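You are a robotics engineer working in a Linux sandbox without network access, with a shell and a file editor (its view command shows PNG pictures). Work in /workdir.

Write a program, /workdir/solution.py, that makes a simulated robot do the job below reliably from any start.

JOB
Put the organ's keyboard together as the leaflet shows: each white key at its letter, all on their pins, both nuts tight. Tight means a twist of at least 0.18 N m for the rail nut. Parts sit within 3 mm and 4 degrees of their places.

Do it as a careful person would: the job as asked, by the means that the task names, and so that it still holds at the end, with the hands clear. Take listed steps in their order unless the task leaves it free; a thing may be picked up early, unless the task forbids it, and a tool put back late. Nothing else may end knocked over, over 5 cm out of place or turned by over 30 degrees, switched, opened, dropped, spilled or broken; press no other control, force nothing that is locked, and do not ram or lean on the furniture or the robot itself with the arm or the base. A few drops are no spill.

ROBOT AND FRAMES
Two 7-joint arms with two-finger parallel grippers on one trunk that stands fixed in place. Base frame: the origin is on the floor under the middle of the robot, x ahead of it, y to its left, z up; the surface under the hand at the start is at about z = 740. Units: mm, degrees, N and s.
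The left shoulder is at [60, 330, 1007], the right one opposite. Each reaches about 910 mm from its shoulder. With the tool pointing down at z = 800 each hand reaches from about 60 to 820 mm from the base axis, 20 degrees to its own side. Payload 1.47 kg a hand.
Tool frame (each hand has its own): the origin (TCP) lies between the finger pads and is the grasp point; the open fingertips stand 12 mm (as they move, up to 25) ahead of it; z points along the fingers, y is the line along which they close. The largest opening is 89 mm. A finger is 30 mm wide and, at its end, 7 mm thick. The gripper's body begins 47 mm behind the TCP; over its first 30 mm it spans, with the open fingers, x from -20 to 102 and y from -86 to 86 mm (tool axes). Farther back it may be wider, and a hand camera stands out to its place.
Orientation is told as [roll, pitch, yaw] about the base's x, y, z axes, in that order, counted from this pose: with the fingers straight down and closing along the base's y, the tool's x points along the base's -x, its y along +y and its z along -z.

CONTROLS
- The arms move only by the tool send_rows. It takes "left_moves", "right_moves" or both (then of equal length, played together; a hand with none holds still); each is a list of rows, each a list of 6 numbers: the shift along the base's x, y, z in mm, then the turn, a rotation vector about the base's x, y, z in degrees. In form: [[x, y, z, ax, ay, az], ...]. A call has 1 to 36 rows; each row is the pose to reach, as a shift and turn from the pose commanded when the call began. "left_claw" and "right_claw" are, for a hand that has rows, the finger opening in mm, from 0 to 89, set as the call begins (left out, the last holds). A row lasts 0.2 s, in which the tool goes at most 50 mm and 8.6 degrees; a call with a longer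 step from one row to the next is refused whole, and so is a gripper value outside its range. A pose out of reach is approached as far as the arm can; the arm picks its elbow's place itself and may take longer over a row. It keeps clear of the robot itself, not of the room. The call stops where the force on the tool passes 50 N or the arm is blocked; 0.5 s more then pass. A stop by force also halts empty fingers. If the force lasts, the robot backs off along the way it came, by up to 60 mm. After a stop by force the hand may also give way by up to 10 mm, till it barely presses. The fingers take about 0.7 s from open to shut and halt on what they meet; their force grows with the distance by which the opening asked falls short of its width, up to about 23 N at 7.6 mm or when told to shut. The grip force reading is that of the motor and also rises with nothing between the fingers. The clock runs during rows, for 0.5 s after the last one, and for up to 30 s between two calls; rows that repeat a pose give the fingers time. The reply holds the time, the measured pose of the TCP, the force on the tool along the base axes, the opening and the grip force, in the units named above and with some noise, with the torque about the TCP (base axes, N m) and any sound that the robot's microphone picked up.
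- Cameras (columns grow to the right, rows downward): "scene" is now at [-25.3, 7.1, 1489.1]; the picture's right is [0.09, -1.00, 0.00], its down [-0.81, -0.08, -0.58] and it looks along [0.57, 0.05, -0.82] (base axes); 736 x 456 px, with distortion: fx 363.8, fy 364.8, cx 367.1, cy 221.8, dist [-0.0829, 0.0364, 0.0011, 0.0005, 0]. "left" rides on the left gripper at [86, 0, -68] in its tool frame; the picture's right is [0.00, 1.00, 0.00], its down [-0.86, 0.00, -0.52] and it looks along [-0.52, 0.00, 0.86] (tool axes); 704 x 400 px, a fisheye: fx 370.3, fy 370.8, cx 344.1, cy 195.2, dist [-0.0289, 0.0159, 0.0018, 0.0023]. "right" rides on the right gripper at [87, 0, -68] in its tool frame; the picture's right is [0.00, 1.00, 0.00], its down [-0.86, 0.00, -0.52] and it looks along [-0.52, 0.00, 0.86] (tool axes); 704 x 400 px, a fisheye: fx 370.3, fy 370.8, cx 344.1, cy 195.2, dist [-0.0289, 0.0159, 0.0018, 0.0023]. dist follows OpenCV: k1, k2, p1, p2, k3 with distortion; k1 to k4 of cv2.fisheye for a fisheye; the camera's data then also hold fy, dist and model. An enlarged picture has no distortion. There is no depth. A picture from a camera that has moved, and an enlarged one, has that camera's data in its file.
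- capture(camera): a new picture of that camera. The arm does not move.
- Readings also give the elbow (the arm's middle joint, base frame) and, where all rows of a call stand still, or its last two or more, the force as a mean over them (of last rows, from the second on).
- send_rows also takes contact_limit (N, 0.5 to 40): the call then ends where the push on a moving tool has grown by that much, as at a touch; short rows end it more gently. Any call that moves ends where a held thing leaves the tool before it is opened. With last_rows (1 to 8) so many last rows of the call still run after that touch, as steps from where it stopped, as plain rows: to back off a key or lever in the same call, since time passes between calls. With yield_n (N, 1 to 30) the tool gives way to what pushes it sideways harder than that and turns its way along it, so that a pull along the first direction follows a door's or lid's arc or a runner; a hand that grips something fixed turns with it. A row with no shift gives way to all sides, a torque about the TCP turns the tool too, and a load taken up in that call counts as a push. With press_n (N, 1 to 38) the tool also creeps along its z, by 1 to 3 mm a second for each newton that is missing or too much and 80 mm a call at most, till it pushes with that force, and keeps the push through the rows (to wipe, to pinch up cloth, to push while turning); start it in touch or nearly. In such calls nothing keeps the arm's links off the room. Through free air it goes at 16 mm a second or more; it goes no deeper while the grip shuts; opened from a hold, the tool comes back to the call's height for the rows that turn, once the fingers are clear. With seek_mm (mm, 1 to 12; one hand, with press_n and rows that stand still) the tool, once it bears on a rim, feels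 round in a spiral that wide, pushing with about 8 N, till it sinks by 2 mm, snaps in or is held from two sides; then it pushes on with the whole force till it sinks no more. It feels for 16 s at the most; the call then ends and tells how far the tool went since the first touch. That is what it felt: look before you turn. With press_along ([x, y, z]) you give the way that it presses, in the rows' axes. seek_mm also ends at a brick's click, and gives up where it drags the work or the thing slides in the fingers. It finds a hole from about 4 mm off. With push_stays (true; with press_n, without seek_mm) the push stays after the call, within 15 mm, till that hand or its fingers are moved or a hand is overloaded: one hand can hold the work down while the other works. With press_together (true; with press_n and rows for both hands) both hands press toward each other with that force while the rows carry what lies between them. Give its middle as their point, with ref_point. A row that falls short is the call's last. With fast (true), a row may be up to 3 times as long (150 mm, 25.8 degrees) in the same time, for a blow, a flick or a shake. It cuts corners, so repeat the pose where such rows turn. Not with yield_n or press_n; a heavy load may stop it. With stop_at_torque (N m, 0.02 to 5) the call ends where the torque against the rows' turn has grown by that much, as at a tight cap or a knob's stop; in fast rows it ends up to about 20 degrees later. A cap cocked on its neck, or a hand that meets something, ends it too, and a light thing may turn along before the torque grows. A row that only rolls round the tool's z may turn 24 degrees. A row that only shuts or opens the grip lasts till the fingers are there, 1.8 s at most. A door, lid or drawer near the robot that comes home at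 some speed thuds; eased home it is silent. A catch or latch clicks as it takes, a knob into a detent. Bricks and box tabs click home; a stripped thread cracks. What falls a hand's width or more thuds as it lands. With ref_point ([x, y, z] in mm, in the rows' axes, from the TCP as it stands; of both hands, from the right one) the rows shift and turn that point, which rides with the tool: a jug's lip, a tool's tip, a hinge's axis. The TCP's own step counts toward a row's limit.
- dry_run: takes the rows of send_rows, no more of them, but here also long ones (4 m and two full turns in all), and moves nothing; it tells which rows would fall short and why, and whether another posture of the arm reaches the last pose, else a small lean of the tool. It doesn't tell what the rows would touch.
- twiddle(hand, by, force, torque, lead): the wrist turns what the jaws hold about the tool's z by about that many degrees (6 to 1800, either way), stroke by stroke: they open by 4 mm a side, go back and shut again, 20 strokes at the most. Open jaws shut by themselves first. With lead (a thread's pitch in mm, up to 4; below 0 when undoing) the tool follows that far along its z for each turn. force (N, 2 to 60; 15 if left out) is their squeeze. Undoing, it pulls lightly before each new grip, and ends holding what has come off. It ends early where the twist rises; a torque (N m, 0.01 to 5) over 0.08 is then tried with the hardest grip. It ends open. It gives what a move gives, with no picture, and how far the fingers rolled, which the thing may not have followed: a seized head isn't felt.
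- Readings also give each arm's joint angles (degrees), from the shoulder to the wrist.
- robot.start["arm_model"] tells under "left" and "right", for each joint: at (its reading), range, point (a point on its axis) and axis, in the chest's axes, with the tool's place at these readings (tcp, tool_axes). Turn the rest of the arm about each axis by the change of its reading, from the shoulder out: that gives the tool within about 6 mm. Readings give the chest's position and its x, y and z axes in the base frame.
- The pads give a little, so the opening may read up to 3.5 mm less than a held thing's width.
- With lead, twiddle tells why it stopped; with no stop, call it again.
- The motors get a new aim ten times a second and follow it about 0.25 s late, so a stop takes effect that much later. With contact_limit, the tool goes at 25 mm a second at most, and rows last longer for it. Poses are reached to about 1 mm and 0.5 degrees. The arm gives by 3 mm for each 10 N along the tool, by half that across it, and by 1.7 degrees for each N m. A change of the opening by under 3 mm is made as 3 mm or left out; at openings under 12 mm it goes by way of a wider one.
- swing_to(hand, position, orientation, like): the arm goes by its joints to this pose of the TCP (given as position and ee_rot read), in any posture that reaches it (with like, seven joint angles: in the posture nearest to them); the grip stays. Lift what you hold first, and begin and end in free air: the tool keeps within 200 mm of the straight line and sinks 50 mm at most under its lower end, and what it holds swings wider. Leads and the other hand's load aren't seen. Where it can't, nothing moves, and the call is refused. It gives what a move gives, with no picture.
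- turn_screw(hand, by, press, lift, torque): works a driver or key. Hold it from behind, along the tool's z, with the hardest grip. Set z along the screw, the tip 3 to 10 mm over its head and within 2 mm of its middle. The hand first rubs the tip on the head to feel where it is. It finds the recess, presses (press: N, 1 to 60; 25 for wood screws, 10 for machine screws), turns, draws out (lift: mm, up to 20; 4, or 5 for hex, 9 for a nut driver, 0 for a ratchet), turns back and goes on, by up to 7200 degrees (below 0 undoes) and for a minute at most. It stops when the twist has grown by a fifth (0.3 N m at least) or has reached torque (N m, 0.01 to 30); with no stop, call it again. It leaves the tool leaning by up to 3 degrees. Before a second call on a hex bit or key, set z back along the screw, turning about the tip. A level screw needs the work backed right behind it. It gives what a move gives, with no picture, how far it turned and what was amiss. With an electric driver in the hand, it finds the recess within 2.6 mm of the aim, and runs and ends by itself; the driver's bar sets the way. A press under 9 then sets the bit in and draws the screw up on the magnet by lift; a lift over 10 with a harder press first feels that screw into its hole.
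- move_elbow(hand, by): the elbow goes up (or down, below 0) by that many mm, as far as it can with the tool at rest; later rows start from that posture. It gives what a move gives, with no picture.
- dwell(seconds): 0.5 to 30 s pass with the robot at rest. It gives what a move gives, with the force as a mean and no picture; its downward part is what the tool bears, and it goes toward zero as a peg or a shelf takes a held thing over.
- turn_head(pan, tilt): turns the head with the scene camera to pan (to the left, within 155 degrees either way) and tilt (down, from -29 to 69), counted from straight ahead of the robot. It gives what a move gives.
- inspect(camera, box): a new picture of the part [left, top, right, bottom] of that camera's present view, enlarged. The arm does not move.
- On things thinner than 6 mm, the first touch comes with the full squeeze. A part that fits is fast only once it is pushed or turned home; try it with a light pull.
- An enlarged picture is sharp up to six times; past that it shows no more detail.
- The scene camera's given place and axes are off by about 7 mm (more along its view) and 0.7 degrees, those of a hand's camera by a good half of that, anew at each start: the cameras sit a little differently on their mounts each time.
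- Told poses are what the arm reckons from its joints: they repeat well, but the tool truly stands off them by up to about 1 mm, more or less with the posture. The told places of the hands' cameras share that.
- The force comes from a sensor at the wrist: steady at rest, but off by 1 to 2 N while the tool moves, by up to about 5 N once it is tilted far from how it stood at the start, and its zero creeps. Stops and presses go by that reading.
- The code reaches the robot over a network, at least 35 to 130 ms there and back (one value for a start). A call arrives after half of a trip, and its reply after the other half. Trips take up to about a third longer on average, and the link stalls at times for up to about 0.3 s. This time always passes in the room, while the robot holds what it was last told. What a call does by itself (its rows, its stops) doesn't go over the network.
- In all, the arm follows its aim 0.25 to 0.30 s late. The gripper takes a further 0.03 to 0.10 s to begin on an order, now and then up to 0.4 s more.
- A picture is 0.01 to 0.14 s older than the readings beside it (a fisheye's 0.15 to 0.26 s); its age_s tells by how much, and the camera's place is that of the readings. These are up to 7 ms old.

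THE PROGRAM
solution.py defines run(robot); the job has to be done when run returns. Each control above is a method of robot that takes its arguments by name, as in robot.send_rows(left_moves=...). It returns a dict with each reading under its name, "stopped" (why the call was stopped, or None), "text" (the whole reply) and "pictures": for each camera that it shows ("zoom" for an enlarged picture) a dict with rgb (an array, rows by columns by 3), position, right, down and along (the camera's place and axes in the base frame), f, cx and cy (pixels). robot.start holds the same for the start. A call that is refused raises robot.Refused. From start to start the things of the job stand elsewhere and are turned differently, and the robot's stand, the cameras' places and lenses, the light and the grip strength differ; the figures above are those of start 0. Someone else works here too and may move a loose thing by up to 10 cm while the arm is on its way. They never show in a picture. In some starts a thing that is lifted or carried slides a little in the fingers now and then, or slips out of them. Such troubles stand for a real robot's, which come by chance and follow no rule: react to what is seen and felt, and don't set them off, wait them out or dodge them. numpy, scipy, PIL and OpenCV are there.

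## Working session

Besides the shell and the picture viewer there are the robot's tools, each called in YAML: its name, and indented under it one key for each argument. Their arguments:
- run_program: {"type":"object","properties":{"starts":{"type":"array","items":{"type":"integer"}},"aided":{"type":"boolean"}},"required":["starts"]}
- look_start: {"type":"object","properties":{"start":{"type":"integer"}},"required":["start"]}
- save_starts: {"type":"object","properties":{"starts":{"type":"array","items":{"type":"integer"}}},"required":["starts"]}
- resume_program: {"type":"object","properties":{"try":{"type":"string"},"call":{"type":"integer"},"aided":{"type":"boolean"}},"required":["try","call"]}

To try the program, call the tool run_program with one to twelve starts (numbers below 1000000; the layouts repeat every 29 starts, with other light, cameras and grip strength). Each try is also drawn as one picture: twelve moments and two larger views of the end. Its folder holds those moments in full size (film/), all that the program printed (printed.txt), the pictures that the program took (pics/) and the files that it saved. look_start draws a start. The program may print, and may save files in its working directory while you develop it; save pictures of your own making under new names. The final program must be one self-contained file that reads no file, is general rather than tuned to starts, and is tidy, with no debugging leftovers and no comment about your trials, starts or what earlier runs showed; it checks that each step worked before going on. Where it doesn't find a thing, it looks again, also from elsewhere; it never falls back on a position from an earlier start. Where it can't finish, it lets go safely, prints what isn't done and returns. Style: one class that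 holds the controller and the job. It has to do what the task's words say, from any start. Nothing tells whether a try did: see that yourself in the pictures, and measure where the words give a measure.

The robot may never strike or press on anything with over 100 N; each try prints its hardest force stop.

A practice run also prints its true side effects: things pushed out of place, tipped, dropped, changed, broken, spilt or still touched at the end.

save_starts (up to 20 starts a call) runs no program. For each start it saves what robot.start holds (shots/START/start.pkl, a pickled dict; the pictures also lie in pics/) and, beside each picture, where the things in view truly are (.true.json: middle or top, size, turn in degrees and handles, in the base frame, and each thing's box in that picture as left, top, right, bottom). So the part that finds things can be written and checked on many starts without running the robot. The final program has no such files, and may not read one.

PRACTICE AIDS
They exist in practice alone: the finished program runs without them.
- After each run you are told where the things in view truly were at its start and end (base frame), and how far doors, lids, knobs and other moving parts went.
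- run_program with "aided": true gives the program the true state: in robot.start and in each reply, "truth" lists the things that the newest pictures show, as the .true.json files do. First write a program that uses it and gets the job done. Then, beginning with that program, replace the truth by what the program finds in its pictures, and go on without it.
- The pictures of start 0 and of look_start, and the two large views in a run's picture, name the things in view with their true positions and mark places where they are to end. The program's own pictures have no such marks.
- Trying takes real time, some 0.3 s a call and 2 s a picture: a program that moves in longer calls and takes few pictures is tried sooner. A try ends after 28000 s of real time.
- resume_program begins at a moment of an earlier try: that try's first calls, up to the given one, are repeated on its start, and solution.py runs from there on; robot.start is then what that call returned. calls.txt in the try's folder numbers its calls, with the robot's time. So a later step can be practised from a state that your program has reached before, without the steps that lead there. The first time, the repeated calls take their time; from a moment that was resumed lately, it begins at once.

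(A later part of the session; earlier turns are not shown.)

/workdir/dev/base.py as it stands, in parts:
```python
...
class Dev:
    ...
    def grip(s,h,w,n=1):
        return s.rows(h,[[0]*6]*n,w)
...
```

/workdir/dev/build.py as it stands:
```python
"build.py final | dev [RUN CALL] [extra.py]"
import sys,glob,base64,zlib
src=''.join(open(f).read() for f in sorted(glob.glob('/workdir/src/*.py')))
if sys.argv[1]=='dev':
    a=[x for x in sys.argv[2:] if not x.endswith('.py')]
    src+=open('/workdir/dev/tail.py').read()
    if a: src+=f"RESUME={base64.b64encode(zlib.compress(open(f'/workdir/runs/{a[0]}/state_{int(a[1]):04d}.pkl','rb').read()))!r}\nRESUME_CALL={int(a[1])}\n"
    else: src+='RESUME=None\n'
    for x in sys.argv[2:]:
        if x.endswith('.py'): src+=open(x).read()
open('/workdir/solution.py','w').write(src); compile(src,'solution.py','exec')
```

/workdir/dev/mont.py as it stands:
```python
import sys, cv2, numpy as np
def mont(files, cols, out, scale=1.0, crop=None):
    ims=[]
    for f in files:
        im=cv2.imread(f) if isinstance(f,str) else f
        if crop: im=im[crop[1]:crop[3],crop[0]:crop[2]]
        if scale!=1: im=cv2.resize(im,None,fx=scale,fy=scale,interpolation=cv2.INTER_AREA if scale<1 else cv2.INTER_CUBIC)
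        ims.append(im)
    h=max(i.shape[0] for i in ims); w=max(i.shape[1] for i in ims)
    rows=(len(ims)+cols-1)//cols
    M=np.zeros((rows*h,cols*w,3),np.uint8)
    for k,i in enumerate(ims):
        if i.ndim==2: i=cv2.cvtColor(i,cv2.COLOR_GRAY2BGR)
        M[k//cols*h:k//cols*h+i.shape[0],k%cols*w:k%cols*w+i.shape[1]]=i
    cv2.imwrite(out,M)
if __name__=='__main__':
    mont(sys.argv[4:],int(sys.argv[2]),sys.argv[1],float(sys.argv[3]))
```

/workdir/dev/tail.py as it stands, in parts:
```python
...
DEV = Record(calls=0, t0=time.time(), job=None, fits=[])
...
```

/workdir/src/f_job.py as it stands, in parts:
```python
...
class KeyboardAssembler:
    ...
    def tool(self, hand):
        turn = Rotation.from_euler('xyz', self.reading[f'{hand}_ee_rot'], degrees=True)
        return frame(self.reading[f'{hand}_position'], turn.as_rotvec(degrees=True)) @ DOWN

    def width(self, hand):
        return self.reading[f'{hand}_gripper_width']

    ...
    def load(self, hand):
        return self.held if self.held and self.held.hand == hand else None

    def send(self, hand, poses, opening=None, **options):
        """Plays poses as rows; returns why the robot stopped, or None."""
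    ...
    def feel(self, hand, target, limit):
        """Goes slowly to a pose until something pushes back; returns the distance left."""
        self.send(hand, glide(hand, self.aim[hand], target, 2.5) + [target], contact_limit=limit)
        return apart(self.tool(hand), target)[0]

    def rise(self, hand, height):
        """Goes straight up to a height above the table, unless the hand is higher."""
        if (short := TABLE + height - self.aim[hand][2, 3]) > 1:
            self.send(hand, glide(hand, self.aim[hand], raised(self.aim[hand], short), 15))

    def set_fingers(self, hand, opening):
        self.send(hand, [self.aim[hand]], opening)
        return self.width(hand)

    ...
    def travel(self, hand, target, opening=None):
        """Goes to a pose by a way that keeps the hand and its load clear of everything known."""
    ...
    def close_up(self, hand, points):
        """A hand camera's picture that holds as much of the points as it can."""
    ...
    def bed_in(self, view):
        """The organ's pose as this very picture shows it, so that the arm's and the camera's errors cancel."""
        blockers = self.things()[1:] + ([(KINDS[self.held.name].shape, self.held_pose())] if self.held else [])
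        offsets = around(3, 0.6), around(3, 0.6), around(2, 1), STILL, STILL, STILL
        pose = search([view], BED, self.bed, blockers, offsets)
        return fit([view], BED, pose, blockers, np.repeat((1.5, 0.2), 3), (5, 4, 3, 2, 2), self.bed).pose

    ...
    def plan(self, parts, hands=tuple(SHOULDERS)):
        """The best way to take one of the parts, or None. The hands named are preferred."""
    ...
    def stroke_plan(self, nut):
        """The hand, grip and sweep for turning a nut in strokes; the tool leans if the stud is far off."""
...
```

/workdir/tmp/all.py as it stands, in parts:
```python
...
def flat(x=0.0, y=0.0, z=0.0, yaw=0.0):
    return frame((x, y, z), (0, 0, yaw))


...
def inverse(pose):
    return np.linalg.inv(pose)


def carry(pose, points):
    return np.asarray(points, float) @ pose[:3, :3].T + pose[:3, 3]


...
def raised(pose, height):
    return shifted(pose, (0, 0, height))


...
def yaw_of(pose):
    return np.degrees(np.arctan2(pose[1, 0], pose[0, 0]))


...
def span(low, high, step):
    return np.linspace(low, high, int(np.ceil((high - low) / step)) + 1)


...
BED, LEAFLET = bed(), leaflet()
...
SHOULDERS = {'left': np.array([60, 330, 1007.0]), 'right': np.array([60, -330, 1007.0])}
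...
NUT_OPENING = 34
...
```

```bash
cd /workdir; tail -46 $(ls -d runs/04*_start51 | tail -1)/log.txt | cut -c1-240
```

```text
   fit 0579 ?:0.72 ?:0.70 ?:0.69 ?:0.63 ?:0.63 bed:0.69
[583 t=1222 real=38] settle: [-0.1  0.3 -0.1 -0.   0.4 -0.1]
[585 t=1226 real=43] feel: left 1.0 F [0.0, -0.8, 0.5] stop False
[586 t=1226 real=45] measure_held: [0.  0.  0.  0.1 0.  0. ]
   fit 0586 ?:0.69 ?:0.68 ?:0.68 ?:0.59 ?:0.62
[588 t=1229 real=48] let_go: [1.  1.2 1.7 1.1 1.3 1.7]
    move_elbow 589 right [6, 56, 30, 63, -30, 44, 7] -> [10, 54, 22, 63, -21, 42, 3]
[591 t=1233 real=54] bed_in: [ 0.8  1.2  1.   0.  -0.  -0. ]
   fit 0591 bed:0.80
[740 t=1507 real=387] stroke: RESIST 6 of 60
[744 t=1511 real=393] stroke: RESIST 8 of 60
before [{'centre': [774.0, 212.0, 802.0], 'yaw': -66.0, 'tilt': 0, 'foot_top_z': [794.0, 810.0]}, {'centre': [774.0, 212.0, 802.0], 'yaw': -66.0, 'tilt': 0, 'foot_top_z': [794.0, 810.0]}]
turn 0 0.1 [0.26, 0.12, -0.03] [0.5, -0.4, -0.5] 24.9 
turn 1 0.5 [0.17, -0.02, 0.14] [-1.3, -1.6, 0.3] 24.9 
turn 2 1.8 [0.17, 0.01, 0.12] [-1.3, -1.7, 0.3] 24.9 
turn 3 2.9 [0.21, -0.11, -0.04] [0.8, 0.2, -0.4] 24.9 
turn 4 3.7 [0.26, 0.04, 0.0] [1.7, 0.3, -0.5] 24.9 [{'centre': [774.0, 212.0, 802.0], 'yaw': -66.0, 'tilt': 0, 'foot_top_z': [794.0, 810.0]}]
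turn 5 4.7 [0.13, -0.06, 0.12] [-1.5, -1.3, 0.6] 24.4 
turn 6 5.6 [0.21, 0.06, 0.18] [0.6, -0.5, -0.4] 24.4 
turn 7 6.6 [0.24, 0.08, 0.15] [1.1, -0.3, -0.4] 24.4 
turn 8 7.4 [0.14, 0.02, 0.21] [-0.7, -1.3, 0.1] 24.4 [{'centre': [774.0, 212.0, 802.0], 'yaw': -66.0, 'tilt': 0, 'foot_top_z': [794.0, 810.0]}]
turn 10 9.2 [0.18, -0.02, 0.35] [0.7, -1.3, -0.4] 24.4 
turn 12 11.5 [0.23, -0.07, 0.24] [0.9, -0.3, -0.6] 24.9 [{'centre': [774.0, 212.0, 802.0], 'yaw': -66.0, 'tilt': 0, 'foot_top_z': [794.0, 810.0]}]
turn 14 13.3 [0.27, 0.01, 0.27] [0.0, -1.0, -0.4] 24.9 
turn 16 15.3 [0.32, 0.06, 0.22] [1.0, -0.8, -0.5] 24.9 
turn 20 19.6 [0.22, -0.07, 0.22] [1.3, 1.1, -0.4] 25.3 [{'centre': [774.0, 212.0, 802.0], 'yaw': -66.0, 'tilt': 0, 'foot_top_z': [794.0, 810.0]}]
after [{'centre': [774.0, 212.0, 802.0], 'yaw': -66.0, 'tilt': 0, 'foot_top_z': [794.0, 810.0]}, {'centre': [774.0, 212.0, 802.0], 'yaw': -66.0, 'tilt': 0, 'foot_top_z': [794.0, 810.0]}]
    swing_to 778 right [1, 22, 30, 106, -10, 31, -5] -> [0, -41, 0, 105, 0, 116, 0]
    swing_to 779 left [0, -40, 0, 104, 0, 116, 0] -> [8, 24, 1, 86, 0, 70, 73]
before [{'centre': [774.0, 212.0, 802.0], 'yaw': -66.0, 'tilt': 0, 'foot_top_z': [794.0, 810.0]}, {'centre': [774.0, 212.0, 802.0], 'yaw': -66.0, 'tilt': 0, 'foot_top_z': [794.0, 810.0]}]
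turn 0 -0.1 [-0.09, 0.08, 0.04] [1.8, -0.3, 1.2] 24.9 
turn 1 0.9 [-0.18, -0.16, 0.02] [-0.9, 0.2, 1.4] 24.9 
turn 2 1.9 [-0.12, -0.19, -0.03] [0.2, 0.1, 0.9] 24.9 
turn 3 2.8 [-0.2, -0.19, -0.01] [-2.1, 0.9, 1.8] 24.9 
turn 4 3.7 [-0.21, -0.24, 0.03] [-1.4, 0.8, 1.5] 24.9 [{'centre': [774.0, 212.0, 802.0], 'yaw': -70.0, 'tilt': 0, 'foot_top_z': [794.0, 810.0]}]
turn 5 4.6 [-0.17, -0.11, 0.09] [-2.2, 1.2, 1.9] 24.9 
turn 6 5.8 [0.01, 0.0, 0.1] [0.4, 0.1, 1.1] 24.9 
turn 7 6.7 [-0.25, -0.28, 0.04] [-0.9, 0.7, 1.3] 24.9 
turn 8 7.6 [-0.21, -0.24, 0.01] [-0.1, 0.4, 1.2] 24.9 [{'centre': [774.0, 212.0, 802.0], 'yaw': -74.0, 'tilt': 0, 'foot_top_z': [794.0, 810.0]}]
turn 10 9.5 [0.02, 0.05, 0.1] [0.5, 0.1, 1.3] 24.9 
turn 12 11.7 [-0.08, -0.14, 0.08] [0.8, 0.4, 0.7] 24.9 [{'centre': [774.0, 212.0, 802.0], 'yaw': -78.0, 'tilt': 0, 'foot_top_z': [794.0, 810.0]}]
turn 14 13.5 [0.01, -0.01, 0.18] [0.3, 0.3, 1.1] 25.3 
turn 16 15.7 [-0.15, -0.16, 0.14] [-0.5, 0.6, 0.7] 25.3 
turn 20 19.8 [0.01, -0.03, 0.11] [1.3, 0.6, 1.2] 25.3 [{'centre': [774.0, 212.0, 802.0], 'yaw': -79.0, 'tilt': 0, 'foot_top_z': [794.0, 810.0]}]
after [{'centre': [774.0, 212.0, 802.0], 'yaw': -79.0, 'tilt': 0, 'foot_top_z': [794.0, 810.0]}, {'centre': [774.0, 212.0, 802.0], 'yaw': -79.0, 'tilt': 0, 'foot_top_z': [794.0, 810.0]}]
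END 810 real=506
```

```bash
cd /workdir; ls runs | tr '\n' ' '; echo; grep -l twiddle runs/*/calls.txt; grep -l stop_at_torque runs/*/solution.py | head -5; ls dev; ls *.md *.txt 2>/dev/null
```

```text
002_start1 003_start0 004_start0 005_start0 006_start0 007_start1 008_start0 009_start0 010_start0 011_start0 012_start1 012_start16 013_start13 013_start17 013_start18 013_start2 013_start8 013_start9 014_start0 015_start0 016_start0 017_start0 018_start0 019_start0 019_start3 020_start1 020_start16 020_start17 020_start2 020_start4 020_start5 021_start3 021_start7 022_start17 022_start3 022_start8 022_start9 023_start0 024_start0 025_start0 026_start16 026_start17 026_start3 026_start4 027_start10 027_start6 028_start30 028_start31 028_start34 028_start36 028_start37 028_start38 029_start40 029_start41 029_start42 029_start43 029_start44 029_start47 030_start44 031_start44 032_start29 032_start32 032_start33 032_start35 032_start39 032_start45 032_start46 032_start48 033_start58 033_start59 033_start60 033_start61 033_start62 033_start63 033_start64 033_start65 033_start66 033_start67 033_start68 033_start69 034_start62 035_start70 035_start71 035_start72 035_start73 035_start74 035_start75 035_start76 035_start77 035_start90 035_start91 036_start104 036_start20 036_start21 036_start22 036_start23 036_start24 036_start25 036_start26 036_start27 036_start28 037_start49 037_start51 037_start80 038_start51 039_start20 040_start51 041_start51 042_start51 
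runs/010_start0/calls.txt
runs/011_start0/calls.txt
runs/014_start0/solution.py
runs/015_start0/solution.py
runs/016_start0/solution.py
runs/017_start0/solution.py
runs/019_start0/solution.py
ba1.py
ba2.py
base.py
brief.py
build.py
cam.py
collect.py
e1.py
e2.py
e3.py
e4.py
e5.py
e6.py
e7.py
ed.py
f1.py
f2.py
f3.py
far.py
far2.py
fitdim.py
fixpk.py
g1.py
h1.py
h2.py
h3.py
ik.py
j1.py
lay.py
leaf.py
lg.py
mock.py
mont.py
n1.py
n2.py
n3.py
n4.py
o1.py
o2.py
r1.py
r2.py
r3.py
r4.py
r5.py
r6.py
r7.py
r8.py
r9.py
replay.py
s1.py
s2.py
s3.py
s4.py
s5.py
s6.py
s7.py
s8.py
scene.py
slides.py
t1.py
t2.py
t3.py
t4.py
t_find.py
tail.py
viz.py
x1.py
x_bear.py
x_break.py
x_drop.py
x_exp.py
x_scan.py
x_skip.py
x_torque.py
```

```bash
cd /workdir; for r in 010 011 014 015 016 017; do echo "== $r"; ls runs/${r}_start0 | head -8 | tr '\n' ' '; echo; tail -n 40 runs/${r}_start0/printed.txt | cut -c1-330 | tail -22; done | head -150
```

```text
== 010
calls.txt film film.png log.pkl pics printed.txt solution.py 
left_position: [450.3, 349.0, 948.7]
left_ee_rot: [0.1, 0.0, -89.7]
left_force: [0.2, -0.2, -0.1]
left_mean force: [0.17, -0.28, -0.06]
left_moment: [0.03, 0.03, 0.0]
left_gripper_width: 26.0
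left_grip_force: 0.0
left_joint angles: [3.8, -14.1, -6.2, 134.7, -1.8, 59.2, 89.0]
left_elbow: [40
[([724.0, -162.0, 808.0], 117.0)]
tw right 103.6 [724.5, -162.1, 841.1] [-0.2, -0.2, -139.9] F [0.3, -0.2, 0.2] M [0.04, 0.04, 0.0] w 0.0 18.4 [-2.3, 56.3, 31.4, 58.8, -27.0, 71.6, -14.5] the jaws are shut, and hold nothing
t: 103.6
left_position: [450.3, 349.0, 948.7]
left_ee_rot: [0.1, 0.0, -89.7]
left_force: [0.2, -0.3, -0.2]
left_mean force: [0.16, -0.28, -0.06]
left_moment: [0.04, 0.03, -0.01]
left_gripper_width: 26.0
left_grip_force: 0.0
left_joint angles: [3.8, -14.1, -6.2, 134.7, -1.8, 59.2, 89.0]
left_elbow: [
[([724.0, -162.0, 808.0], 117.0)]
== 011
calls.txt film film.png log.pkl pics printed.txt solution.py 
 right 108.5 [724.9, -161.8, 829.8] [-0.1, 0.1, -179.9] F [-0.1, -0.1, 0.2] M [0.02, -0.01, 0.0] w 36.0 0.1 [1.0, 54.9, 23.9, 60.7, -20.9, 68.1, 23.3] None
tw right 137.0 [723.9, -162.0, 828.9] [0.0, 0.2, 179.6] F [-0.1, 0.1, -0.1] M [0.0, -0.02, 0.0] w 38.4 0.0 [6.5, 53.0, 13.5, 61.7, -11.9, 66.3, 20.0] None
['t: 137.0', 'fingers rolled: 360.0', 'strokes: 4']
[([724.0, -162.0, 807.0], 117.0)]
tw right 165.2 [724.0, -162.0, 828.5] [0.3, 0.3, 179.5] F [0.2, -0.2, 0.3] M [0.04, 0.03, 0.0] w 38.4 0.0 [9.7, 52.5, 8.0, 62.0, -7.3, 65.7, 18.1] None
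['t: 165.2', 'fingers rolled: 360.0', 'strokes: 4']
[([724.0, -162.0, 806.0], 116.0)]
tw right 193.8 [723.7, -161.9, 827.4] [0.2, 0.9, 179.7] F [-0.1, -0.4, -0.1] M [0.07, -0.01, 0.0] w 38.4 0.0 [11.2, 51.7, 5.3, 63.5, -5.0, 64.2, 16.9] None
['t: 193.8', 'fingers rolled: 360.0', 'strokes: 4']
[([724.0, -162.0, 805.0], 117.0)]
tw right 222.1 [723.5, -162.4, 825.7] [-0.1, 1.1, 179.3] F [0.2, -0.1, 0.3] M [0.03, 0.03, 0.01] w 38.4 0.1 [11.9, 51.4, 3.9, 64.3, -3.6, 63.4, 16.6] None
['t: 222.1', 'fingers rolled: 360.0', 'strokes: 4']
[([724.0, -162.0, 804.0], 116.0)]
tw right 250.3 [723.2, -161.6, 824.7] [-0.2, 1.4, 179.4] F [0.2, 0.2, 0.3] M [-0.02, 0.03, 0.01] w 38.4 0.0 [12.4, 51.0, 3.2, 65.2, -3.0, 62.5, 16.2] None
['t: 250.3', 'fingers rolled: 360.0', 'strokes: 4']
[([724.0, -162.0, 803.0], 116.0)]
tw right 278.6 [722.9, -162.3, 823.6] [-0.5, 1.8, 179.0] F [0.3, -0.1, 0.0] M [0.02, 0.03, 0.01] w 38.0 0.1 [12.5, 50.4, 2.8, 66.4, -2.4, 61.3, 16.3] None
['t: 278.6', 'fingers rolled: 360.0', 'strokes: 4']
[([724.0, -162.0, 802.0], 130.0)]
tw right 290.6 [723.0, -162.3, 823.4] [-0.8, 1.5, 167.6] F [0.1, -0.1, 0.1] M [0.02, 0.0, 0.02] w 37.6 0.1 [13.8, 50.6, 0.6, 66.1, -0.6, 61.6, 26.9] the twist at the wrist rose to the torque asked for
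['t: 290.6', 'fingers rolled: 10.0', 'strokes: 2', 'stopped: the twist at the wrist rose to the torque asked for']
[([724.0, -162.0, 802.0], 125.0)]
== 014
calls.txt film film.png fit_0012.jpg fit_0014.jpg fit_0016.jpg fit_0018.jpg fit_0022.jpg 
   fit 0024 bed:0.79/507
   fit 0026 bed:0.76/577
   fit 0028 bed:0.82/508
[28 t=62 real=60] calibrate: right bed [739.85 -51.01 740.01   0.18] mount [-0.47 -1.09 11.72] [-0.18 -0.04 -0.04]
[29 t=68 real=83] take_stock: G[668, 376]0.93 D[527, 283]0.93 F[609, -540]0.91 A[584, -426]0.90 B[594, 224]0.89 C[572, -333]0.89 wide C[596, -230]0.87 E[550, 133]0.86 rail[505, 438]0.94 strip[380, -38]0.74 black[814, -255]0.85 black[632, 181]0.82 black[628, -282]0.81 black[610, 331]0.81 black[616, -386]0.76 nut[830, -397]0.81 nu
--- key C (call 29)
   fit 0031 C:0.90/131 D:0.60 E:0.60 F:0.49 G:0.36 A:0.30 B:0.32 wide C:0.60
   fit 0036 C:0.87/79
[36 t=101 real=108] pick_up: C right hold -80 pitch 0 skew 0 twist 9 direct True width 13.2 slid [ 0.28  1.01 -0.38  0.03  0.09 -0.08] [124, -37, -118, 116, -42, 53, 37]
Traceback (most recent call last):
  File "solution.py", line 1169, in fill
    self.put_on(seat, plan.seat_pose)
    ~~~~~~~~~~~^^^^^^^^^^^^^^^^^^^^^^
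  File "solution.py", line 1127, in put_on
    self.travel(hand, self.bed @ raised(pose, seat.entry + 4) @ self.held.grip)
    ~~~~~~~~~~~^^^^^^^^^^^^^^^^^^^^^^^^^^^^^^^^^^^^^^^^^^^^^^^^^^^^^^^^^^^^^^^^
  File "solution.py", line 782, in travel
    self.move(hand, poses or [target], opening)
    ~~~~~~~~~^^^^^^^^^^^^^^^^^^^^^^^^^^^^^^^^^^
  File "solution.py", line 734, in move
    raise Trouble(f'the {hand} hand did not arrive: {stopped or "it fell short"}')
RuntimeError: the right hand did not arrive: it fell short
== 015
calls.txt film film.png pics printed.txt solution.py 
     [575. -67. 850.] 24 [17, 28, 12, 100, -7, 53, 29] [ 232. -267. 1241.]
     [ 501. -134.  850.] 48 [16, 11, 8, 124, -2, 45, 50] [ 162. -293. 1284.]
     [ 426. -200.  850.] 72 [14, -5, 5, 144, 1, 41, 71] [  86. -318. 1303.]
     [ 370. -250.  850.] 90 [10, -18, 4, 157, 2, 41, 88] [  17. -333. 1302.]
organ
     [ 445. -183.  850.] 66 [15, 0, 6, 139, 0, 42, 66] [ 107. -312. 1300.]
     [ 519. -116.  850.] 42 [16, 16, 9, 118, -4, 47, 45] [ 182. -285. 1275.]
     [594. -50. 850.] 18 [18, 33, 13, 92, -9, 56, 23] [ 249. -258. 1225.]
     [650.   0. 850.] 0 [20, 50, 15, 64, -12, 68, 6] [ 296. -227. 1157.]
park
     [546. -87. 954.] 0 [11, 15, 18, 101, -5, 65, 4] [ 180. -291. 1277.]
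     [ 442. -176. 1056.] 0 [6, -14, 14, 116, 4, 77, -3] [  38. -320. 1304.]
     [ 339. -264. 1160.] 0 [1, -34, 8, 115, 4, 98, -6] [ -60. -325. 1279.]
     [ 261. -329. 1236.] 0 [-4, -40, 2, 105, 1, 116, -2] [ -90. -318. 1264.]
organ
     [ 316. -282. 1181.] -19 [6, -36, 2, 113, 1, 103, -21] [ -71. -342. 1274.]
     [ 372. -236. 1127.] -38 [14, -28, 2, 117, 1, 91, -40] [ -30. -350. 1290.]
     [ 428. -189. 1071.] -58 [19, -16, 2, 117, 0, 80, -58] [  29. -339. 1303.]
     [ 484. -141. 1016.] -77 [22, -3, 2, 112, 0, 71, -77] [  95. -314. 1302.]
     [539. -94. 961.] -96 [22, 13, 4, 102, -1, 65, -96] [ 165. -283. 1281.]
     [594. -48. 905.] -116 [22, 30, 7, 87, -4, 64, -113] [ 233. -252. 1236.]
     [650.  -0. 849.] -135 [23, 49, 10, 65, -8, 67, -131] [ 291. -222. 1160.]
== 016
calls.txt film film.png fit_0013.jpg fit_0016.jpg fit_0018.jpg fit_0021.jpg fit_0027.jpg 
Traceback (most recent call last):
  File "solution.py", line 1143, in put_on
    raise Trouble(f'the {name} part has slid too far in the fingers')
RuntimeError: the E part has slid too far in the fingers

== 017
calls.txt film film.png log.txt pics printed.txt solution.py 
Traceback (most recent call last):
  File "solution.py", line 713, in joints
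    return self.reading[f'{hand}_joint angles']
           ~~~~~~~~~~~~^^^^^^^^^^^^^^^^^^^^^^^^
KeyError: 'left_joint angles'
```

```bash
cd /workdir; grep -n -A28 -e '--- left nut' runs/037_start49/log.txt | grep -v fit | cut -c1-170 | tail -36; ls runs/037_start49/state_* | tail -5; tail -30 runs/011_start0/solution.py; python3 - <<'EOF'
import json,glob
for f in sorted(glob.glob('/workdir/runs/037_start49/pics/*'))[-3:]: print(f)
EOF
```

```text
328:--- left nut (call 472)
329-    swing_to 475 left [28, 22, 4, 95, -7, 57, 35] -> [0, -40, 0, 104, 0, 116, 0]
330-    swing_to 476 right [0, -40, 0, 104, 0, 116, 0] -> [1, 20, 3, 92, -1, 68, 10]
332-[483 t=946 real=1100] measure_held: [ 0.8 -0.1  2.1  0.  -1.  -0.1]
333-[483 t=946 real=1100] pick_up: nut right side 0 hold 0 pitch 0 open 34 twist 12 direct False dw 0.7 [4, 57, 0, 56, 0, 68, 12]
335-[485 t=951 real=1109] measure_held: [ 0.   0.  -0.   0.   0.1 -0.1]
337-[488 t=959 real=1116] feel: left 2.8 F [-1.1, -0.1, 0.4] stop False
338-[490 t=962 real=1118] put_down: PUT nut[460, -120, 748]0.00
339:--- left nut (call 490)
340-    swing_to 493 right [36, -1, -8, 123, -1, 59, 119] -> [0, -41, 0, 105, 0, 116, 0]
341-    swing_to 494 left [0, -40, 0, 104, 0, 116, 0] -> [40, 4, 4, 114, 0, 63, -41]
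343-[501 t=980 real=1135] measure_held: [ 0.5 -0.2  2.3 -0.1 -0.9 -0. ]
344-[501 t=980 real=1135] pick_up: nut left side 0 hold 0 pitch 0 open 34 twist 33 direct True dw -0.1 [47, 35, 2, 94, -2, 52, -32]
346-[503 t=985 real=1142] measure_held: [ 0.   0.   0.  -0.   0.2  0. ]
347-[503 t=985 real=1142] bed_in: [ 0.1 -0.4 -0.3 -0.  -0.  -0.1]
349-[506 t=988 real=1145] settle: [0.1 0.2 0.1 0.1 0.2 0.1]
350-[508 t=992 real=1149] feel: left 1.4 F [-0.5, -0.2, -0.3] stop False
351-[509 t=992 real=1150] measure_held: [ 0.3  0.1 -0.  -0.  -0.2 -0. ]
353-[511 t=994 real=1152] let_go: [-0.2 -0.8  0.7 -0.3 -0.8  0.7]
354-[513 t=1000 real=1157] bed_in: [ 0.3 -0.4 -0.  -0.1 -0.1 -0.2]
356-[586 t=1194 real=1349] stroke: RESIST 112 of 120
357-[590 t=1199 real=1356] stroke: RESIST 24 of 120
358---- right nut (call 591)
359-    swing_to 593 left [39, 14, -28, 107, 7, 61, 68] -> [0, -40, 0, 104, 0, 116, 0]
360-    swing_to 594 right [0, -41, 0, 105, 0, 116, 0] -> [-1, 24, -1, 86, 0, 70, 2]
362-[601 t=1217 real=1371] measure_held: [-0.7 -0.1  1.6 -0.  -0.2  0. ]
363-[601 t=1217 real=1371] pick_up: nut right side 0 hold 0 pitch 8 open 34 twist 10 direct True dw -0.1 [0, 56, -3, 60, 1, 57, 10]
365-[603 t=1221 real=1377] measure_held: [ 0. -0.  0. -0.  0. -0.]
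366-[603 t=1221 real=1378] bed_in: [ 0.3 -0.5  0.1 -0.1 -0.   0. ]
runs/037_start49/state_0425.pkl
runs/037_start49/state_0436.pkl
runs/037_start49/state_0472.pkl
runs/037_start49/state_0490.pkl
runs/037_start49/state_0591.pkl
    u,v=proj(pic,np.array(X,float),pos,A); H,W=pic['rgb'].shape[:2]
    b=[max(0,u-size/2),max(0,v-size*.3),min(W,u+size/2),min(H,v+size*.3)]
    return s.snap(cam,b,tag)
Dev.zoomat=zoomat
CAMP=np.array([86,0,-68.]); CAMR=np.array([[0,1,0],[-.8565,0,-.516],[-.516,0,.8565]]).T
def lookpose(X,dist,R): return np.array(X,float)-dist*(R@CAMR)[:,2]-R@CAMP
def cover(s,h,pts,tag=''):
    pic=s.cams[h]; p,R=s.pose(h); c=(np.array(pts,float)-(p+R@CAMP))@(R@CAMR); q=c[:,:2]/c[:,2:]
    lo,hi=q.min(0),q.max(0); m=(lo+hi)/2; r=min(max(hi-lo)/2*1.05,0.95); m=np.clip(m,-0.55,0.55)
    uv=proj_c(pic,np.array([[m[0]-r,m[1],1],[m[0]+r,m[1],1],[m[0],m[1],1]]))
    v=np.clip((uv[:,1].min()+uv[:,1].max())/2,8,392)
    return s.snap(h,[max(0,uv[0,0]),v-8,min(704,uv[1,0]),v+8],tag)
Dev.cover=cover
def boxpts(c,size,yaw):
    return np.array([[a,b,z] for a in(-.5,.5) for b in(-.5,.5) for z in(-.5,.5)])*size@rz(yaw).T+c
def tr(r,name):
    return [(t['centre'],t['yaw']) for t in r.get('truth',[]) if name in t['name']]
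def run(robot):
    d=Dev(robot); d.r=robot.dwell(seconds=0.5)
    d.cams={'scene':robot.capture(camera='scene')['pictures']['scene']}
    O=np.array([740.2,-50.3,740]); h='right'
    d.grip(h,36,3)
    t=O+[-15.9,-111.9,60+5+24.8]
    d.go(h,t,ori(-180),hold=2); d.show(h)
    d.zoomat('scene',O+[-16,-112,70],110,'nut')
    for i in range(7):
        d.r=robot.twiddle(hand=h,by=360,force=15,lead=1.0,torque=0.25); d.show(h,'tw'); print([l for l in d.r['text'].split('\n') if not l.startswith(('left','right','chest','head'))])
        d.zoomat('scene',O+[-16,-112,70],110,'nut'); print(tr(robot.capture(camera='right'),'nut'))
        if d.r['stopped']: break
    d.save()
/workdir/runs/037_start49/pics/666_zoom.png
/workdir/runs/037_start49/pics/671_zoom.json
/workdir/runs/037_start49/pics/671_zoom.png
```

```bash
cd /workdir; cat > dev/x_nut.py <<'EOF'
def begin(job):
    job.reading = job.robot.dwell(seconds=0.5); job.aim = {h: job.tool(h) for h in SHOULDERS}; job.held = None
    DEV.home = job.aim['left']
def yaw(job):
    r = job.robot.capture(camera='left')
    return [t['yaw'] for t in r.get('truth', []) if 'nut' in t['name']]
def ang(job): return round(yaw_of(job.tool('left') @ inverse(DEV.home)), 1)
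def at(a): return DEV.home @ flat(yaw=-a)
def show(job, tag): print(tag, 'tool', ang(job), 'M', job.reading['left_moment'], 'w', job.width('left'), job.reading['left_grip_force'], 'nut', yaw(job), job.reading['stopped'])
def goto(job, a, **o):
    job.send('left', [at(b) for b in span(ang(job), a, 6)[1:]] if a > ang(job) else [at(b) for b in span(a, ang(job), 6)[-2::-1]], **o)
def steps(job, angles, tag):
    for a in angles: job.send('left', [at(a)] * 2); show(job, f'{tag} {a}')
def regrip(job):
    job.set_fingers('left', 34); show(job, 'open'); goto(job, 0); job.set_fingers('left', 0); show(job, 'shut')
EOF
cat > dev/x_nut1.py <<'EOF'
def EXTRA(job):
    begin(job); job.set_fingers('left', 0); show(job, 'shut'); goto(job, -90); show(job, 'run')
    steps(job, range(-92, -132, -2), 'in')
    regrip(job); steps(job, range(-2, -22, -2), 'again')
    regrip(job); steps(job, range(2, 32, 2), 'back')
    for k in range(3):
        regrip(job); goto(job, -120, stop_at_torque=0.22); show(job, 'STOPPED')
    regrip(job); steps(job, range(2, 14, 2), 'back'); goto(job, 40); show(job, 'loose')
    job.set_fingers('left', 34); goto(job, 0)
    for tq in (0.22, 0.22, 0.3, 0.4, 0.6):
        job.reading = job.robot.twiddle(hand='left', by=90, force=15, lead=1.0, torque=tq); job.aim['left'] = job.tool('left')
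        show(job, f'twiddle {tq}'); print([l for l in job.reading['text'].split('\n') if not l.startswith(('left', 'right', 'chest', 'head'))])
EOF
python3 dev/build.py dev 037_start49 490 dev/x_nut.py dev/x_nut1.py; sed -n '579,591p' runs/037_start49/calls.txt
```

```text
579 1173.8 s send_rows
580 1178.5 s send_rows
581 1179.5 s send_rows
582 1183.3 s send_rows
583 1184.5 s send_rows
584 1189.1 s send_rows
585 1190.1 s send_rows
586 1193.7 s send_rows
587 1194.7 s send_rows
588 1196.7 s send_rows
589 1197.8 s send_rows
590 1199.2 s send_rows
591 1200.3 s send_rows
```

resume_program:
  try: "037_start49"
  call: 582
  aided: true

```text
start 49: the program ran to its end; ended at 1354 s after 157 calls; force stops 0; side effects: none; picture: runs/043_start49/film.png
truly, at the start (base frame, mm): white organ key middle [626.0, -180.0, 749.0], turned -92.0 degrees; black organ key middle [647.0, 506.0, 754.0], turned -103.0 degrees; white organ key middle [556.0, 445.0, 749.0], turned -92.0 degrees; black organ key middle [582.0, 346.0, 754.0], turned 97.0 degrees; white organ key middle [600.0, 285.0, 749.0], turned -96.0 degrees; white organ key middle [590.0, -441.0, 749.0], turned 112.0 degrees; black organ key middle [565.0, -131.0, 754.0], turned -90.0 degrees; white organ key middle [488.0, 560.0, 749.0], turned -29.0 degrees; black organ key middle [527.0, -229.0, 754.0], turned -94.0 degrees; white organ key middle [584.0, -304.0, 749.0], turned 89.0 degrees; black organ key middle [762.0, -110.0, 754.0], turned -177.0 degrees; white organ key middle [627.0, 388.0, 749.0], turned -87.0 degrees; wide organ key middle [568.0, -85.0, 749.0], turned -91.0 degrees; front strip middle [459.0, 84.0, 751.0], turned -99.0 degrees; hold-down rail middle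 [816.0, 396.0, 746.0], turned 90.0 degrees; rail nut middle [753.0, -280.0, 748.0], turned 47.0 degrees
truly, at the end (base frame, mm): white organ key middle [665.0, 182.0, 771.0], turned -90.0 degrees; black organ key middle [690.0, 173.0, 776.0], turned -90.0 degrees; white organ key middle [666.0, 159.0, 771.0], turned -90.0 degrees; black organ key middle [690.0, 76.0, 776.0], turned -90.0 degrees; white organ key middle [666.0, 135.0, 771.0], turned -90.0 degrees; white organ key middle [665.0, 111.0, 771.0], turned -90.0 degrees; black organ key middle [691.0, 144.0, 776.0], turned -90.0 degrees; white organ key middle [666.0, 88.0, 771.0], turned -90.0 degrees; black organ key middle [691.0, 103.0, 776.0], turned -90.0 degrees; white organ key middle [665.0, 65.0, 771.0], turned -90.0 degrees; black organ key middle [691.0, 49.0, 776.0], turned -90.0 degrees; white organ key middle [666.0, 41.0, 771.0], turned -90.0 degrees; wide organ key middle [666.0, 18.0, 771.0], turned -90.0 degrees; front strip middle [571.0, 100.0, 763.0], turned -90.0 degrees; hold-down rail middle [724.0, 99.0, 788.0], turned -90.0 degrees; rail nut middle [724.0, 212.0, 802.0], turned -70.0 degrees
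```

```bash
cd /workdir; cat $(ls -d runs/04*_start49 | tail -1)/log.txt | cut -c1-200
```

```text
shut tool 0.1 M [0.04, -0.02, 0.02] w 24.4 25.0 nut [45.0] None
run tool -90.0 M [0.04, -0.06, 0.02] w 24.4 25.1 nut [-45.0] None
in -92 tool -91.5 M [0.0, -0.09, 0.02] w 24.4 24.7 nut [-46.0] None
in -94 tool -93.9 M [0.02, -0.08, 0.02] w 24.4 25.2 nut [-49.0] None
in -96 tool -95.7 M [0.02, -0.11, 0.02] w 24.4 25.1 nut [-51.0] None
in -98 tool -97.7 M [0.04, -0.08, 0.02] w 24.4 24.9 nut [-53.0] None
in -100 tool -99.9 M [-0.03, -0.14, 0.01] w 24.4 25.1 nut [-55.0] None
in -102 tool -101.6 M [0.09, -0.15, 0.06] w 24.4 25.1 nut [-56.0] None
in -104 tool -103.6 M [-0.08, 0.04, 0.07] w 24.4 24.7 nut [-58.0] None
in -106 tool -105.5 M [0.0, 0.05, 0.14] w 24.4 24.9 nut [-60.0] None
in -108 tool -107.4 M [0.03, -0.11, 0.14] w 24.4 24.9 nut [-62.0] None
in -110 tool -109.5 M [0.06, -0.09, 0.14] w 24.4 25.3 nut [-63.0] None
in -112 tool -111.3 M [0.07, -0.01, 0.14] w 24.4 25.2 nut [-65.0] None
in -114 tool -113.3 M [0.02, 0.06, 0.15] w 24.4 25.0 nut [-66.0] None
in -116 tool -115.4 M [-0.03, 0.06, 0.25] w 24.8 25.1 nut [-67.0] None
in -118 tool -117.5 M [0.08, -0.11, 0.18] w 24.8 25.0 nut [-68.0] None
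in -120 tool -119.3 M [0.04, 0.06, 0.16] w 24.8 24.8 nut [-68.0] None
in -122 tool -121.2 M [-0.03, 0.01, 0.18] w 24.8 24.7 nut [-69.0] None
in -124 tool -123.5 M [0.01, -0.11, 0.2] w 25.2 24.6 nut [-69.0] None
in -126 tool -125.4 M [0.04, 0.04, 0.13] w 25.2 24.8 nut [-69.0] None
in -128 tool -127.4 M [-0.06, 0.01, 0.15] w 25.2 24.7 nut [-69.0] None
in -130 tool -129.5 M [0.0, -0.05, 0.15] w 25.2 24.9 nut [-69.0] None
open tool -129.7 M [0.0, -0.09, 0.01] w 34.4 0.1 nut [-69.0] None
shut tool 0.2 M [0.0, -0.05, 0.11] w 24.8 24.6 nut [-69.0] None
again -2 tool -1.5 M [0.05, -0.02, 0.18] w 24.8 24.6 nut [-69.0] None
again -4 tool -3.3 M [0.04, 0.02, 0.13] w 24.8 25.0 nut [-69.0] None
again -6 tool -5.4 M [0.02, -0.07, 0.17] w 25.2 24.8 nut [-69.0] None
again -8 tool -7.6 M [0.06, 0.0, 0.11] w 25.2 24.8 nut [-69.0] None
again -10 tool -9.5 M [-0.01, -0.11, 0.09] w 25.2 24.8 nut [-69.0] None
again -12 tool -11.4 M [0.02, 0.04, 0.08] w 25.2 24.7 nut [-69.0] None
again -14 tool -13.5 M [-0.07, -0.12, 0.07] w 25.2 24.6 nut [-69.0] None
again -16 tool -15.5 M [-0.01, -0.01, 0.09] w 24.8 25.0 nut [-69.0] None
again -18 tool -17.7 M [-0.02, -0.05, 0.05] w 24.8 24.3 nut [-69.0] None
again -20 tool -20.0 M [0.03, 0.05, -0.03] w 24.8 25.2 nut [-69.0] None
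open tool -20.0 M [-0.02, -0.04, 0.01] w 34.0 0.0 nut [-69.0] None
shut tool 0.1 M [-0.06, -0.13, 0.02] w 24.8 24.4 nut [-69.0] None
back 2 tool 2.2 M [-0.09, -0.1, 0.05] w 24.8 24.3 nut [-69.0] None
back 4 tool 4.2 M [0.01, -0.04, -0.06] w 24.4 25.2 nut [-69.0] None
back 6 tool 6.1 M [0.0, -0.06, -0.13] w 24.4 24.6 nut [-69.0] None
back 8 tool 7.7 M [0.0, -0.05, -0.19] w 24.4 24.7 nut [-69.0] None
back 10 tool 9.8 M [-0.04, -0.19, -0.14] w 24.4 25.6 nut [-68.0] None
back 12 tool 11.9 M [0.01, -0.04, -0.16] w 24.4 24.5 nut [-66.0] None
back 14 tool 13.9 M [0.01, 0.06, -0.16] w 24.4 25.4 nut [-64.0] None
back 16 tool 15.8 M [-0.02, -0.11, -0.14] w 24.4 24.7 nut [-63.0] None
back 18 tool 17.8 M [-0.01, 0.04, -0.13] w 24.4 25.4 nut [-61.0] None
back 20 tool 20.0 M [0.02, -0.23, -0.08] w 24.4 24.5 nut [-58.0] None
back 22 tool 22.0 M [-0.02, -0.01, -0.04] w 24.4 25.4 nut [-56.0] None
back 24 tool 24.1 M [0.01, -0.15, 0.0] w 24.4 25.1 nut [-54.0] None
back 26 tool 26.0 M [0.0, -0.09, -0.01] w 24.4 24.5 nut [-52.0] None
back 28 tool 28.1 M [-0.03, -0.06, 0.0] w 24.4 24.3 nut [-50.0] None
back 30 tool 30.2 M [0.02, -0.05, 0.01] w 24.4 25.5 nut [-48.0] None
open tool 30.2 M [0.0, -0.07, 0.01] w 33.6 0.1 nut [-48.0] None
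shut tool 0.0 M [0.0, -0.04, -0.02] w 24.4 25.4 nut [-47.0] None
STOPPED tool -21.7 M [0.04, -0.07, -0.12] w 24.4 25.1 nut [-66.0] stopped in row 5 (left hand): the torque grew by the amount asked; the commanded pose is now the measured one
open tool -21.1 M [0.02, -0.06, 0.01] w 33.6 0.0 nut [-66.0] None
shut tool 0.4 M [0.07, 0.04, 0.02] w 24.8 24.6 nut [-66.0] None
STOPPED tool -116.0 M [0.0, -0.03, 0.01] w 24.8 24.9 nut [-68.0] stopped in row 21 (left hand): the torque grew by the amount asked; the commanded pose is now the measured one
open tool -116.0 M [0.02, -0.05, 0.01] w 34.0 0.2 nut [-68.0] None
shut tool 0.2 M [0.13, 0.08, 0.07] w 24.8 24.7 nut [-68.0] None
STOPPED tool -119.3 M [0.03, -0.04, 0.23] w 24.8 24.9 nut [-69.0] None
open tool -119.9 M [0.02, -0.06, 0.01] w 34.0 0.0 nut [-69.0] None
shut tool 0.2 M [0.1, 0.11, 0.03] w 24.8 25.4 nut [-69.0] None
back 2 tool 2.1 M [0.08, 0.03, 0.01] w 24.8 25.6 nut [-69.0] None
back 4 tool 3.9 M [0.05, -0.05, 0.0] w 24.4 24.6 nut [-69.0] None
back 6 tool 6.1 M [0.04, -0.03, -0.06] w 24.4 24.5 nut [-69.0] None
back 8 tool 7.8 M [0.04, -0.08, -0.11] w 24.4 24.5 nut [-69.0] None
back 10 tool 9.9 M [0.05, -0.09, -0.16] w 24.4 24.7 nut [-68.0] None
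back 12 tool 11.9 M [0.07, 0.03, -0.18] w 24.8 24.9 nut [-67.0] None
loose tool 39.9 M [0.02, -0.02, -0.02] w 24.4 25.3 nut [-38.0] None
twiddle 0.22 tool -27.0 M [0.0, -0.09, 0.01] w 38.0 0.0 nut [-68.0] the twist at the wrist rose to the torque asked for
['t: 1311.7', 'fingers rolled: 65.0', 'strokes: 2', 'stopped: the twist at the wrist rose to the torque asked for']
twiddle 0.22 tool -26.4 M [0.0, -0.05, 0.01] w 38.0 0.1 nut [-69.0] the twist at the wrist rose to the torque asked for
['t: 1323.4', 'fingers rolled: 0.0', 'strokes: 2', 'stopped: the twist at the wrist rose to the torque asked for']
twiddle 0.3 tool -116.6 M [0.01, -0.05, 0.01] w 37.6 0.0 nut [-69.0] None
['t: 1331.1', 'fingers rolled: 90.0', 'strokes: 2']
twiddle 0.4 tool 153.3 M [-0.06, -0.05, 0.01] w 37.6 0.0 nut [-70.0] None
['t: 1339.9', 'fingers rolled: 90.0', 'strokes: 2']
twiddle 0.6 tool 124.1 M [0.01, -0.05, 0.01] w 37.6 0.1 nut [-70.0] None
['t: 1353.5', 'fingers rolled: 90.0', 'strokes: 2']
END 647 real=1472
```

```bash
cd /workdir/dev; cat > g2.py <<'EOF'
from viz import *
out=[]
for run in sorted(glob.glob('/workdir/runs/03[2357]_start*')):
    F={'left':[],'right':[]}
    for f in sorted(glob.glob(run+'/view_*.pkl'))[8::3]:
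        st=pickle.load(open(f,'rb'))['state']; h=st['held']
        if h: F[h.hand].append(st['reading'][h.hand+'_grip_force'])
    out.append((np.median(F['left']),np.median(F['right'] or [0]),run[14:]))
for o in sorted(out): print('%.1f %.1f %s'%o,end=' | ')
EOF
python3 g2.py; echo; grep -h RESIST ../runs/03[35]*/log.txt | awk '{printf "%s/%s ", $(NF-2), $NF}'
```

```text
20.2 19.9 035_start70 | 20.9 20.9 033_start59 | 21.9 21.7 033_start67 | 25.0 25.0 037_start49 | 25.8 25.9 035_start77 | 25.9 25.8 035_start74 | 26.9 26.9 035_start91 | 26.9 26.9 033_start63 | 26.9 26.9 035_start72 | 26.9 27.1 033_start68 | 27.7 27.9 033_start64 | 27.8 27.8 032_start46 | 27.8 27.8 035_start90 | 27.8 28.0 032_start35 | 27.9 27.6 032_start39 | 27.9 27.8 032_start33 | 27.9 27.8 033_start58 | 27.9 27.8 035_start71 | 27.9 27.9 032_start45 | 27.9 27.9 037_start51 | 27.9 27.9 037_start80 | 27.9 28.1 033_start65 | 27.9 27.6 033_start61 | 27.9 27.8 033_start66 | 27.9 27.9 033_start69 | 28.0 27.9 033_start62 | 28.0 27.9 032_start32 | 28.0 27.9 035_start75 | 28.0 28.0 032_start29 | 28.0 28.0 033_start60 | 28.1 27.7 035_start76 | 28.1 28.1 035_start73 | 28.1 27.8 032_start48 | 
18/120 17/120 4/120 5/120 112/120 26/120 5/120 5/120 111/120 26/120 6/120 8/120 111/120 25/120 5/120 7/120 111/120 1/120 5/120 7/120 60/120 23/120 5/120 6/120 112/120 1/120 5/120 7/120 112/120 25/120 4/120 6/120 113/120 57/120 24/120 7/120 6/120 111/120 23/120 6/120 7/120 113/120 1/120 3/120 5/120 112/120 23/120 4/120 6/120 111/120 26/120 5/120 7/120 111/120 23/120 6/120 7/120 113/120 2/120 4/120 8/120 112/120 25/120 8/120 7/120 112/120 23/120 5/120 7/120 112/120 25/120 5/120 6/120 7/120 8/120 5/120 6/120 111/120 25/120 4/120 6/120 113/120 1/120 3/120 4/120 
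```

```bash
cd /workdir; for r in 035_start70 037_start51; do grep -E -e '--- (left|right) nut|RESIST|pick_up: nut' runs/$r/log.txt | cut -c1-150; done
cat > dev/x_nut2.py <<'EOF'
def spin(job, a, step, **o):
    job.send('left', [at(b) for b in span(a, 0, step)[-2::-1]] + [at(a)], **o)
def EXTRA(job):
    begin(job)
    for step, n in ((6, 3), (3, 1), (8.4, 2), (15, 2), (23, 3)):
        for k in range(n):
            regrip2(job); spin(job, -120, step); show(job, f'pass {step}')
    regrip2(job); steps(job, range(2, 34, 2), 'back')
    job.set_fingers('left', 34); goto(job, 0)
    for tq in (0.3, 0.3):
        job.reading = job.robot.twiddle(hand='left', by=60, force=15, lead=1.0, torque=tq); job.aim['left'] = job.tool('left')
        show(job, f'twiddle {tq}')
    regrip2(job); goto(job, 40); regrip2(job); steps(job, range(-16, -60, -2), 'in')
def regrip2(job):
    job.set_fingers('left', 34); goto(job, 0); print('zero', job.reading['left_moment'][2]); job.set_fingers('left', 0)
EOF
```

```text
--- left nut (call 452)
[463 t=848 real=1135] pick_up: nut right side 0 hold 0 pitch 16 open 34 twist -2 direct False dw 0.7 [-6, 64, -1, 47, 1, 52, -2]
--- left nut (call 470)
[481 t=882 real=1179] pick_up: nut left side 0 hold 0 pitch 0 open 34 twist 50 direct True dw -0.0 [44, 35, 6, 94, -4, 52, -48]
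[578 t=1111 real=1481] stroke: RESIST 112 of 120
[582 t=1116 real=1489] stroke: RESIST 23 of 120
--- right nut (call 583)
[593 t=1135 real=1508] pick_up: nut right side 0 hold 0 pitch 25 open 34 twist 10 direct True dw -0.0 [7, 60, -2, 58, -4, 36, 12]
[683 t=1355 real=1825] stroke: RESIST 4 of 120
[687 t=1359 real=1831] stroke: RESIST 6 of 120
--- left nut (call 430)
[441 t=894 real=1034] pick_up: nut right side 0 hold 0 pitch 8 open 34 twist 18 direct False dw 0.8 [10, 54, -10, 64, 6, 55, 14]
--- left nut (call 448)
[459 t=929 real=1071] pick_up: nut left side 0 hold 0 pitch 8 open 34 twist 33 direct True dw -0.1 [45, 30, 2, 103, 5, 40, -36]
[544 t=1150 real=1304] stroke: RESIST 111 of 120
[548 t=1154 real=1308] stroke: RESIST 2 of 120
--- right nut (call 549)
[559 t=1173 real=1324] pick_up: nut right side 0 hold 0 pitch 35 open 34 twist -4 direct False dw -0.1 [-4, 70, 0, 47, 3, 29, -5]
--- right nut (call 566)
[577 t=1210 real=1362] pick_up: nut right side 0 hold 0 pitch 25 open 34 twist 126 direct True dw -0.1 [26, 21, 12, 117, -27, 62, 145]
[738 t=1511 real=1698] stroke: RESIST 4 of 60
[742 t=1516 real=1703] stroke: RESIST 6 of 60
```

```bash
cd /workdir; tail -3 runs/035_start70/calls.txt; cat > dev/x_nut.py <<'EOF'
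def begin(job):
    job.reading = job.robot.dwell(seconds=0.5); job.aim = {h: job.tool(h) for h in SHOULDERS}; job.held = None; job.loose = []
    for s in job.seats[-2:]: s.part = Record(name='nut', pose=job.bed @ s.poses[0])
def visit(job, k):
    nut = job.seats[k].part; DEV.plan = plan = job.stroke_plan(nut); DEV.h = plan.hand
    job.travel(plan.hand, raised(nut.pose @ plan.grip, 40), NUT_OPENING)
    DEV.place = raised(job.bed_in(job.close_up(plan.hand, carry(job.bed, BED.corners))) @ inverse(job.bed) @ nut.pose, -6.7)
    job.feel(plan.hand, DEV.place @ plan.grip, 5); print('VISIT', k, plan.hand, plan.sweep, plan.grip[:3, 2]); show(job, 'there')
def leave(job): job.set_fingers(DEV.h, 34); job.rise(DEV.h, 130)
def yaw(job):
    r = job.robot.capture(camera=DEV.h)
    return [t['yaw'] for t in r.get('truth', []) if 'nut' in t['name']]
def ang(job): return round(yaw_of(job.tool(DEV.h) @ inverse(DEV.place @ DEV.plan.grip)), 1)
def at(a): return DEV.place @ flat(yaw=a) @ DEV.plan.grip
def show(job, tag, look=True): print(tag, 'tool', ang(job), 'Mz', job.reading[DEV.h + '_moment'][2], 'w', job.width(DEV.h), 'nut', look and yaw(job), job.reading['stopped'] or '')
def goto(job, a, step=6, **o):
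    b = ang(job); job.send(DEV.h, [at(c) for c in np.linspace(b, a, int(np.ceil(abs(a - b) / step)) + 1)[1:]] + [at(a)], **o)
def steps(job, angles, tag, look=True):
    for a in angles: job.send(DEV.h, [at(a)] * 2); show(job, f'{tag} {a}', look)
def regrip(job, a=0):
    job.set_fingers(DEV.h, 34); goto(job, a, 8); DEV.zero = job.reading[DEV.h + '_moment'][2]; job.set_fingers(DEV.h, 0)
def passes(job, steps_, look=True):
    for step in steps_:
        regrip(job); goto(job, -DEV.plan.sweep, step, **({'fast': True} if step > 8.5 else {})); show(job, f'pass {step} zero {DEV.zero}', look)
EOF
cat > dev/x_nut2.py <<'EOF'
def EXTRA(job):
    begin(job)
    visit(job, -2); regrip(job); steps(job, range(-2, -26, -2), 'in'); passes(job, (6, 6)); leave(job)
    visit(job, -1); regrip(job); steps(job, range(-2, -26, -2), 'in', False); passes(job, (6, 6), False); leave(job)
    visit(job, -2); passes(job, (6, 6, 3, 8.4, 8.4, 15, 15, 22, 22))
    regrip(job, -60); steps(job, range(-58, -26, 2), 'back')
    leave(job)
EOF
python3 dev/build.py dev 035_start70 583 dev/x_nut.py dev/x_nut2.py
```

```text
688 1360.3 s send_rows
689 1362.1 s send_rows
690 1364.3 s swing_to
```

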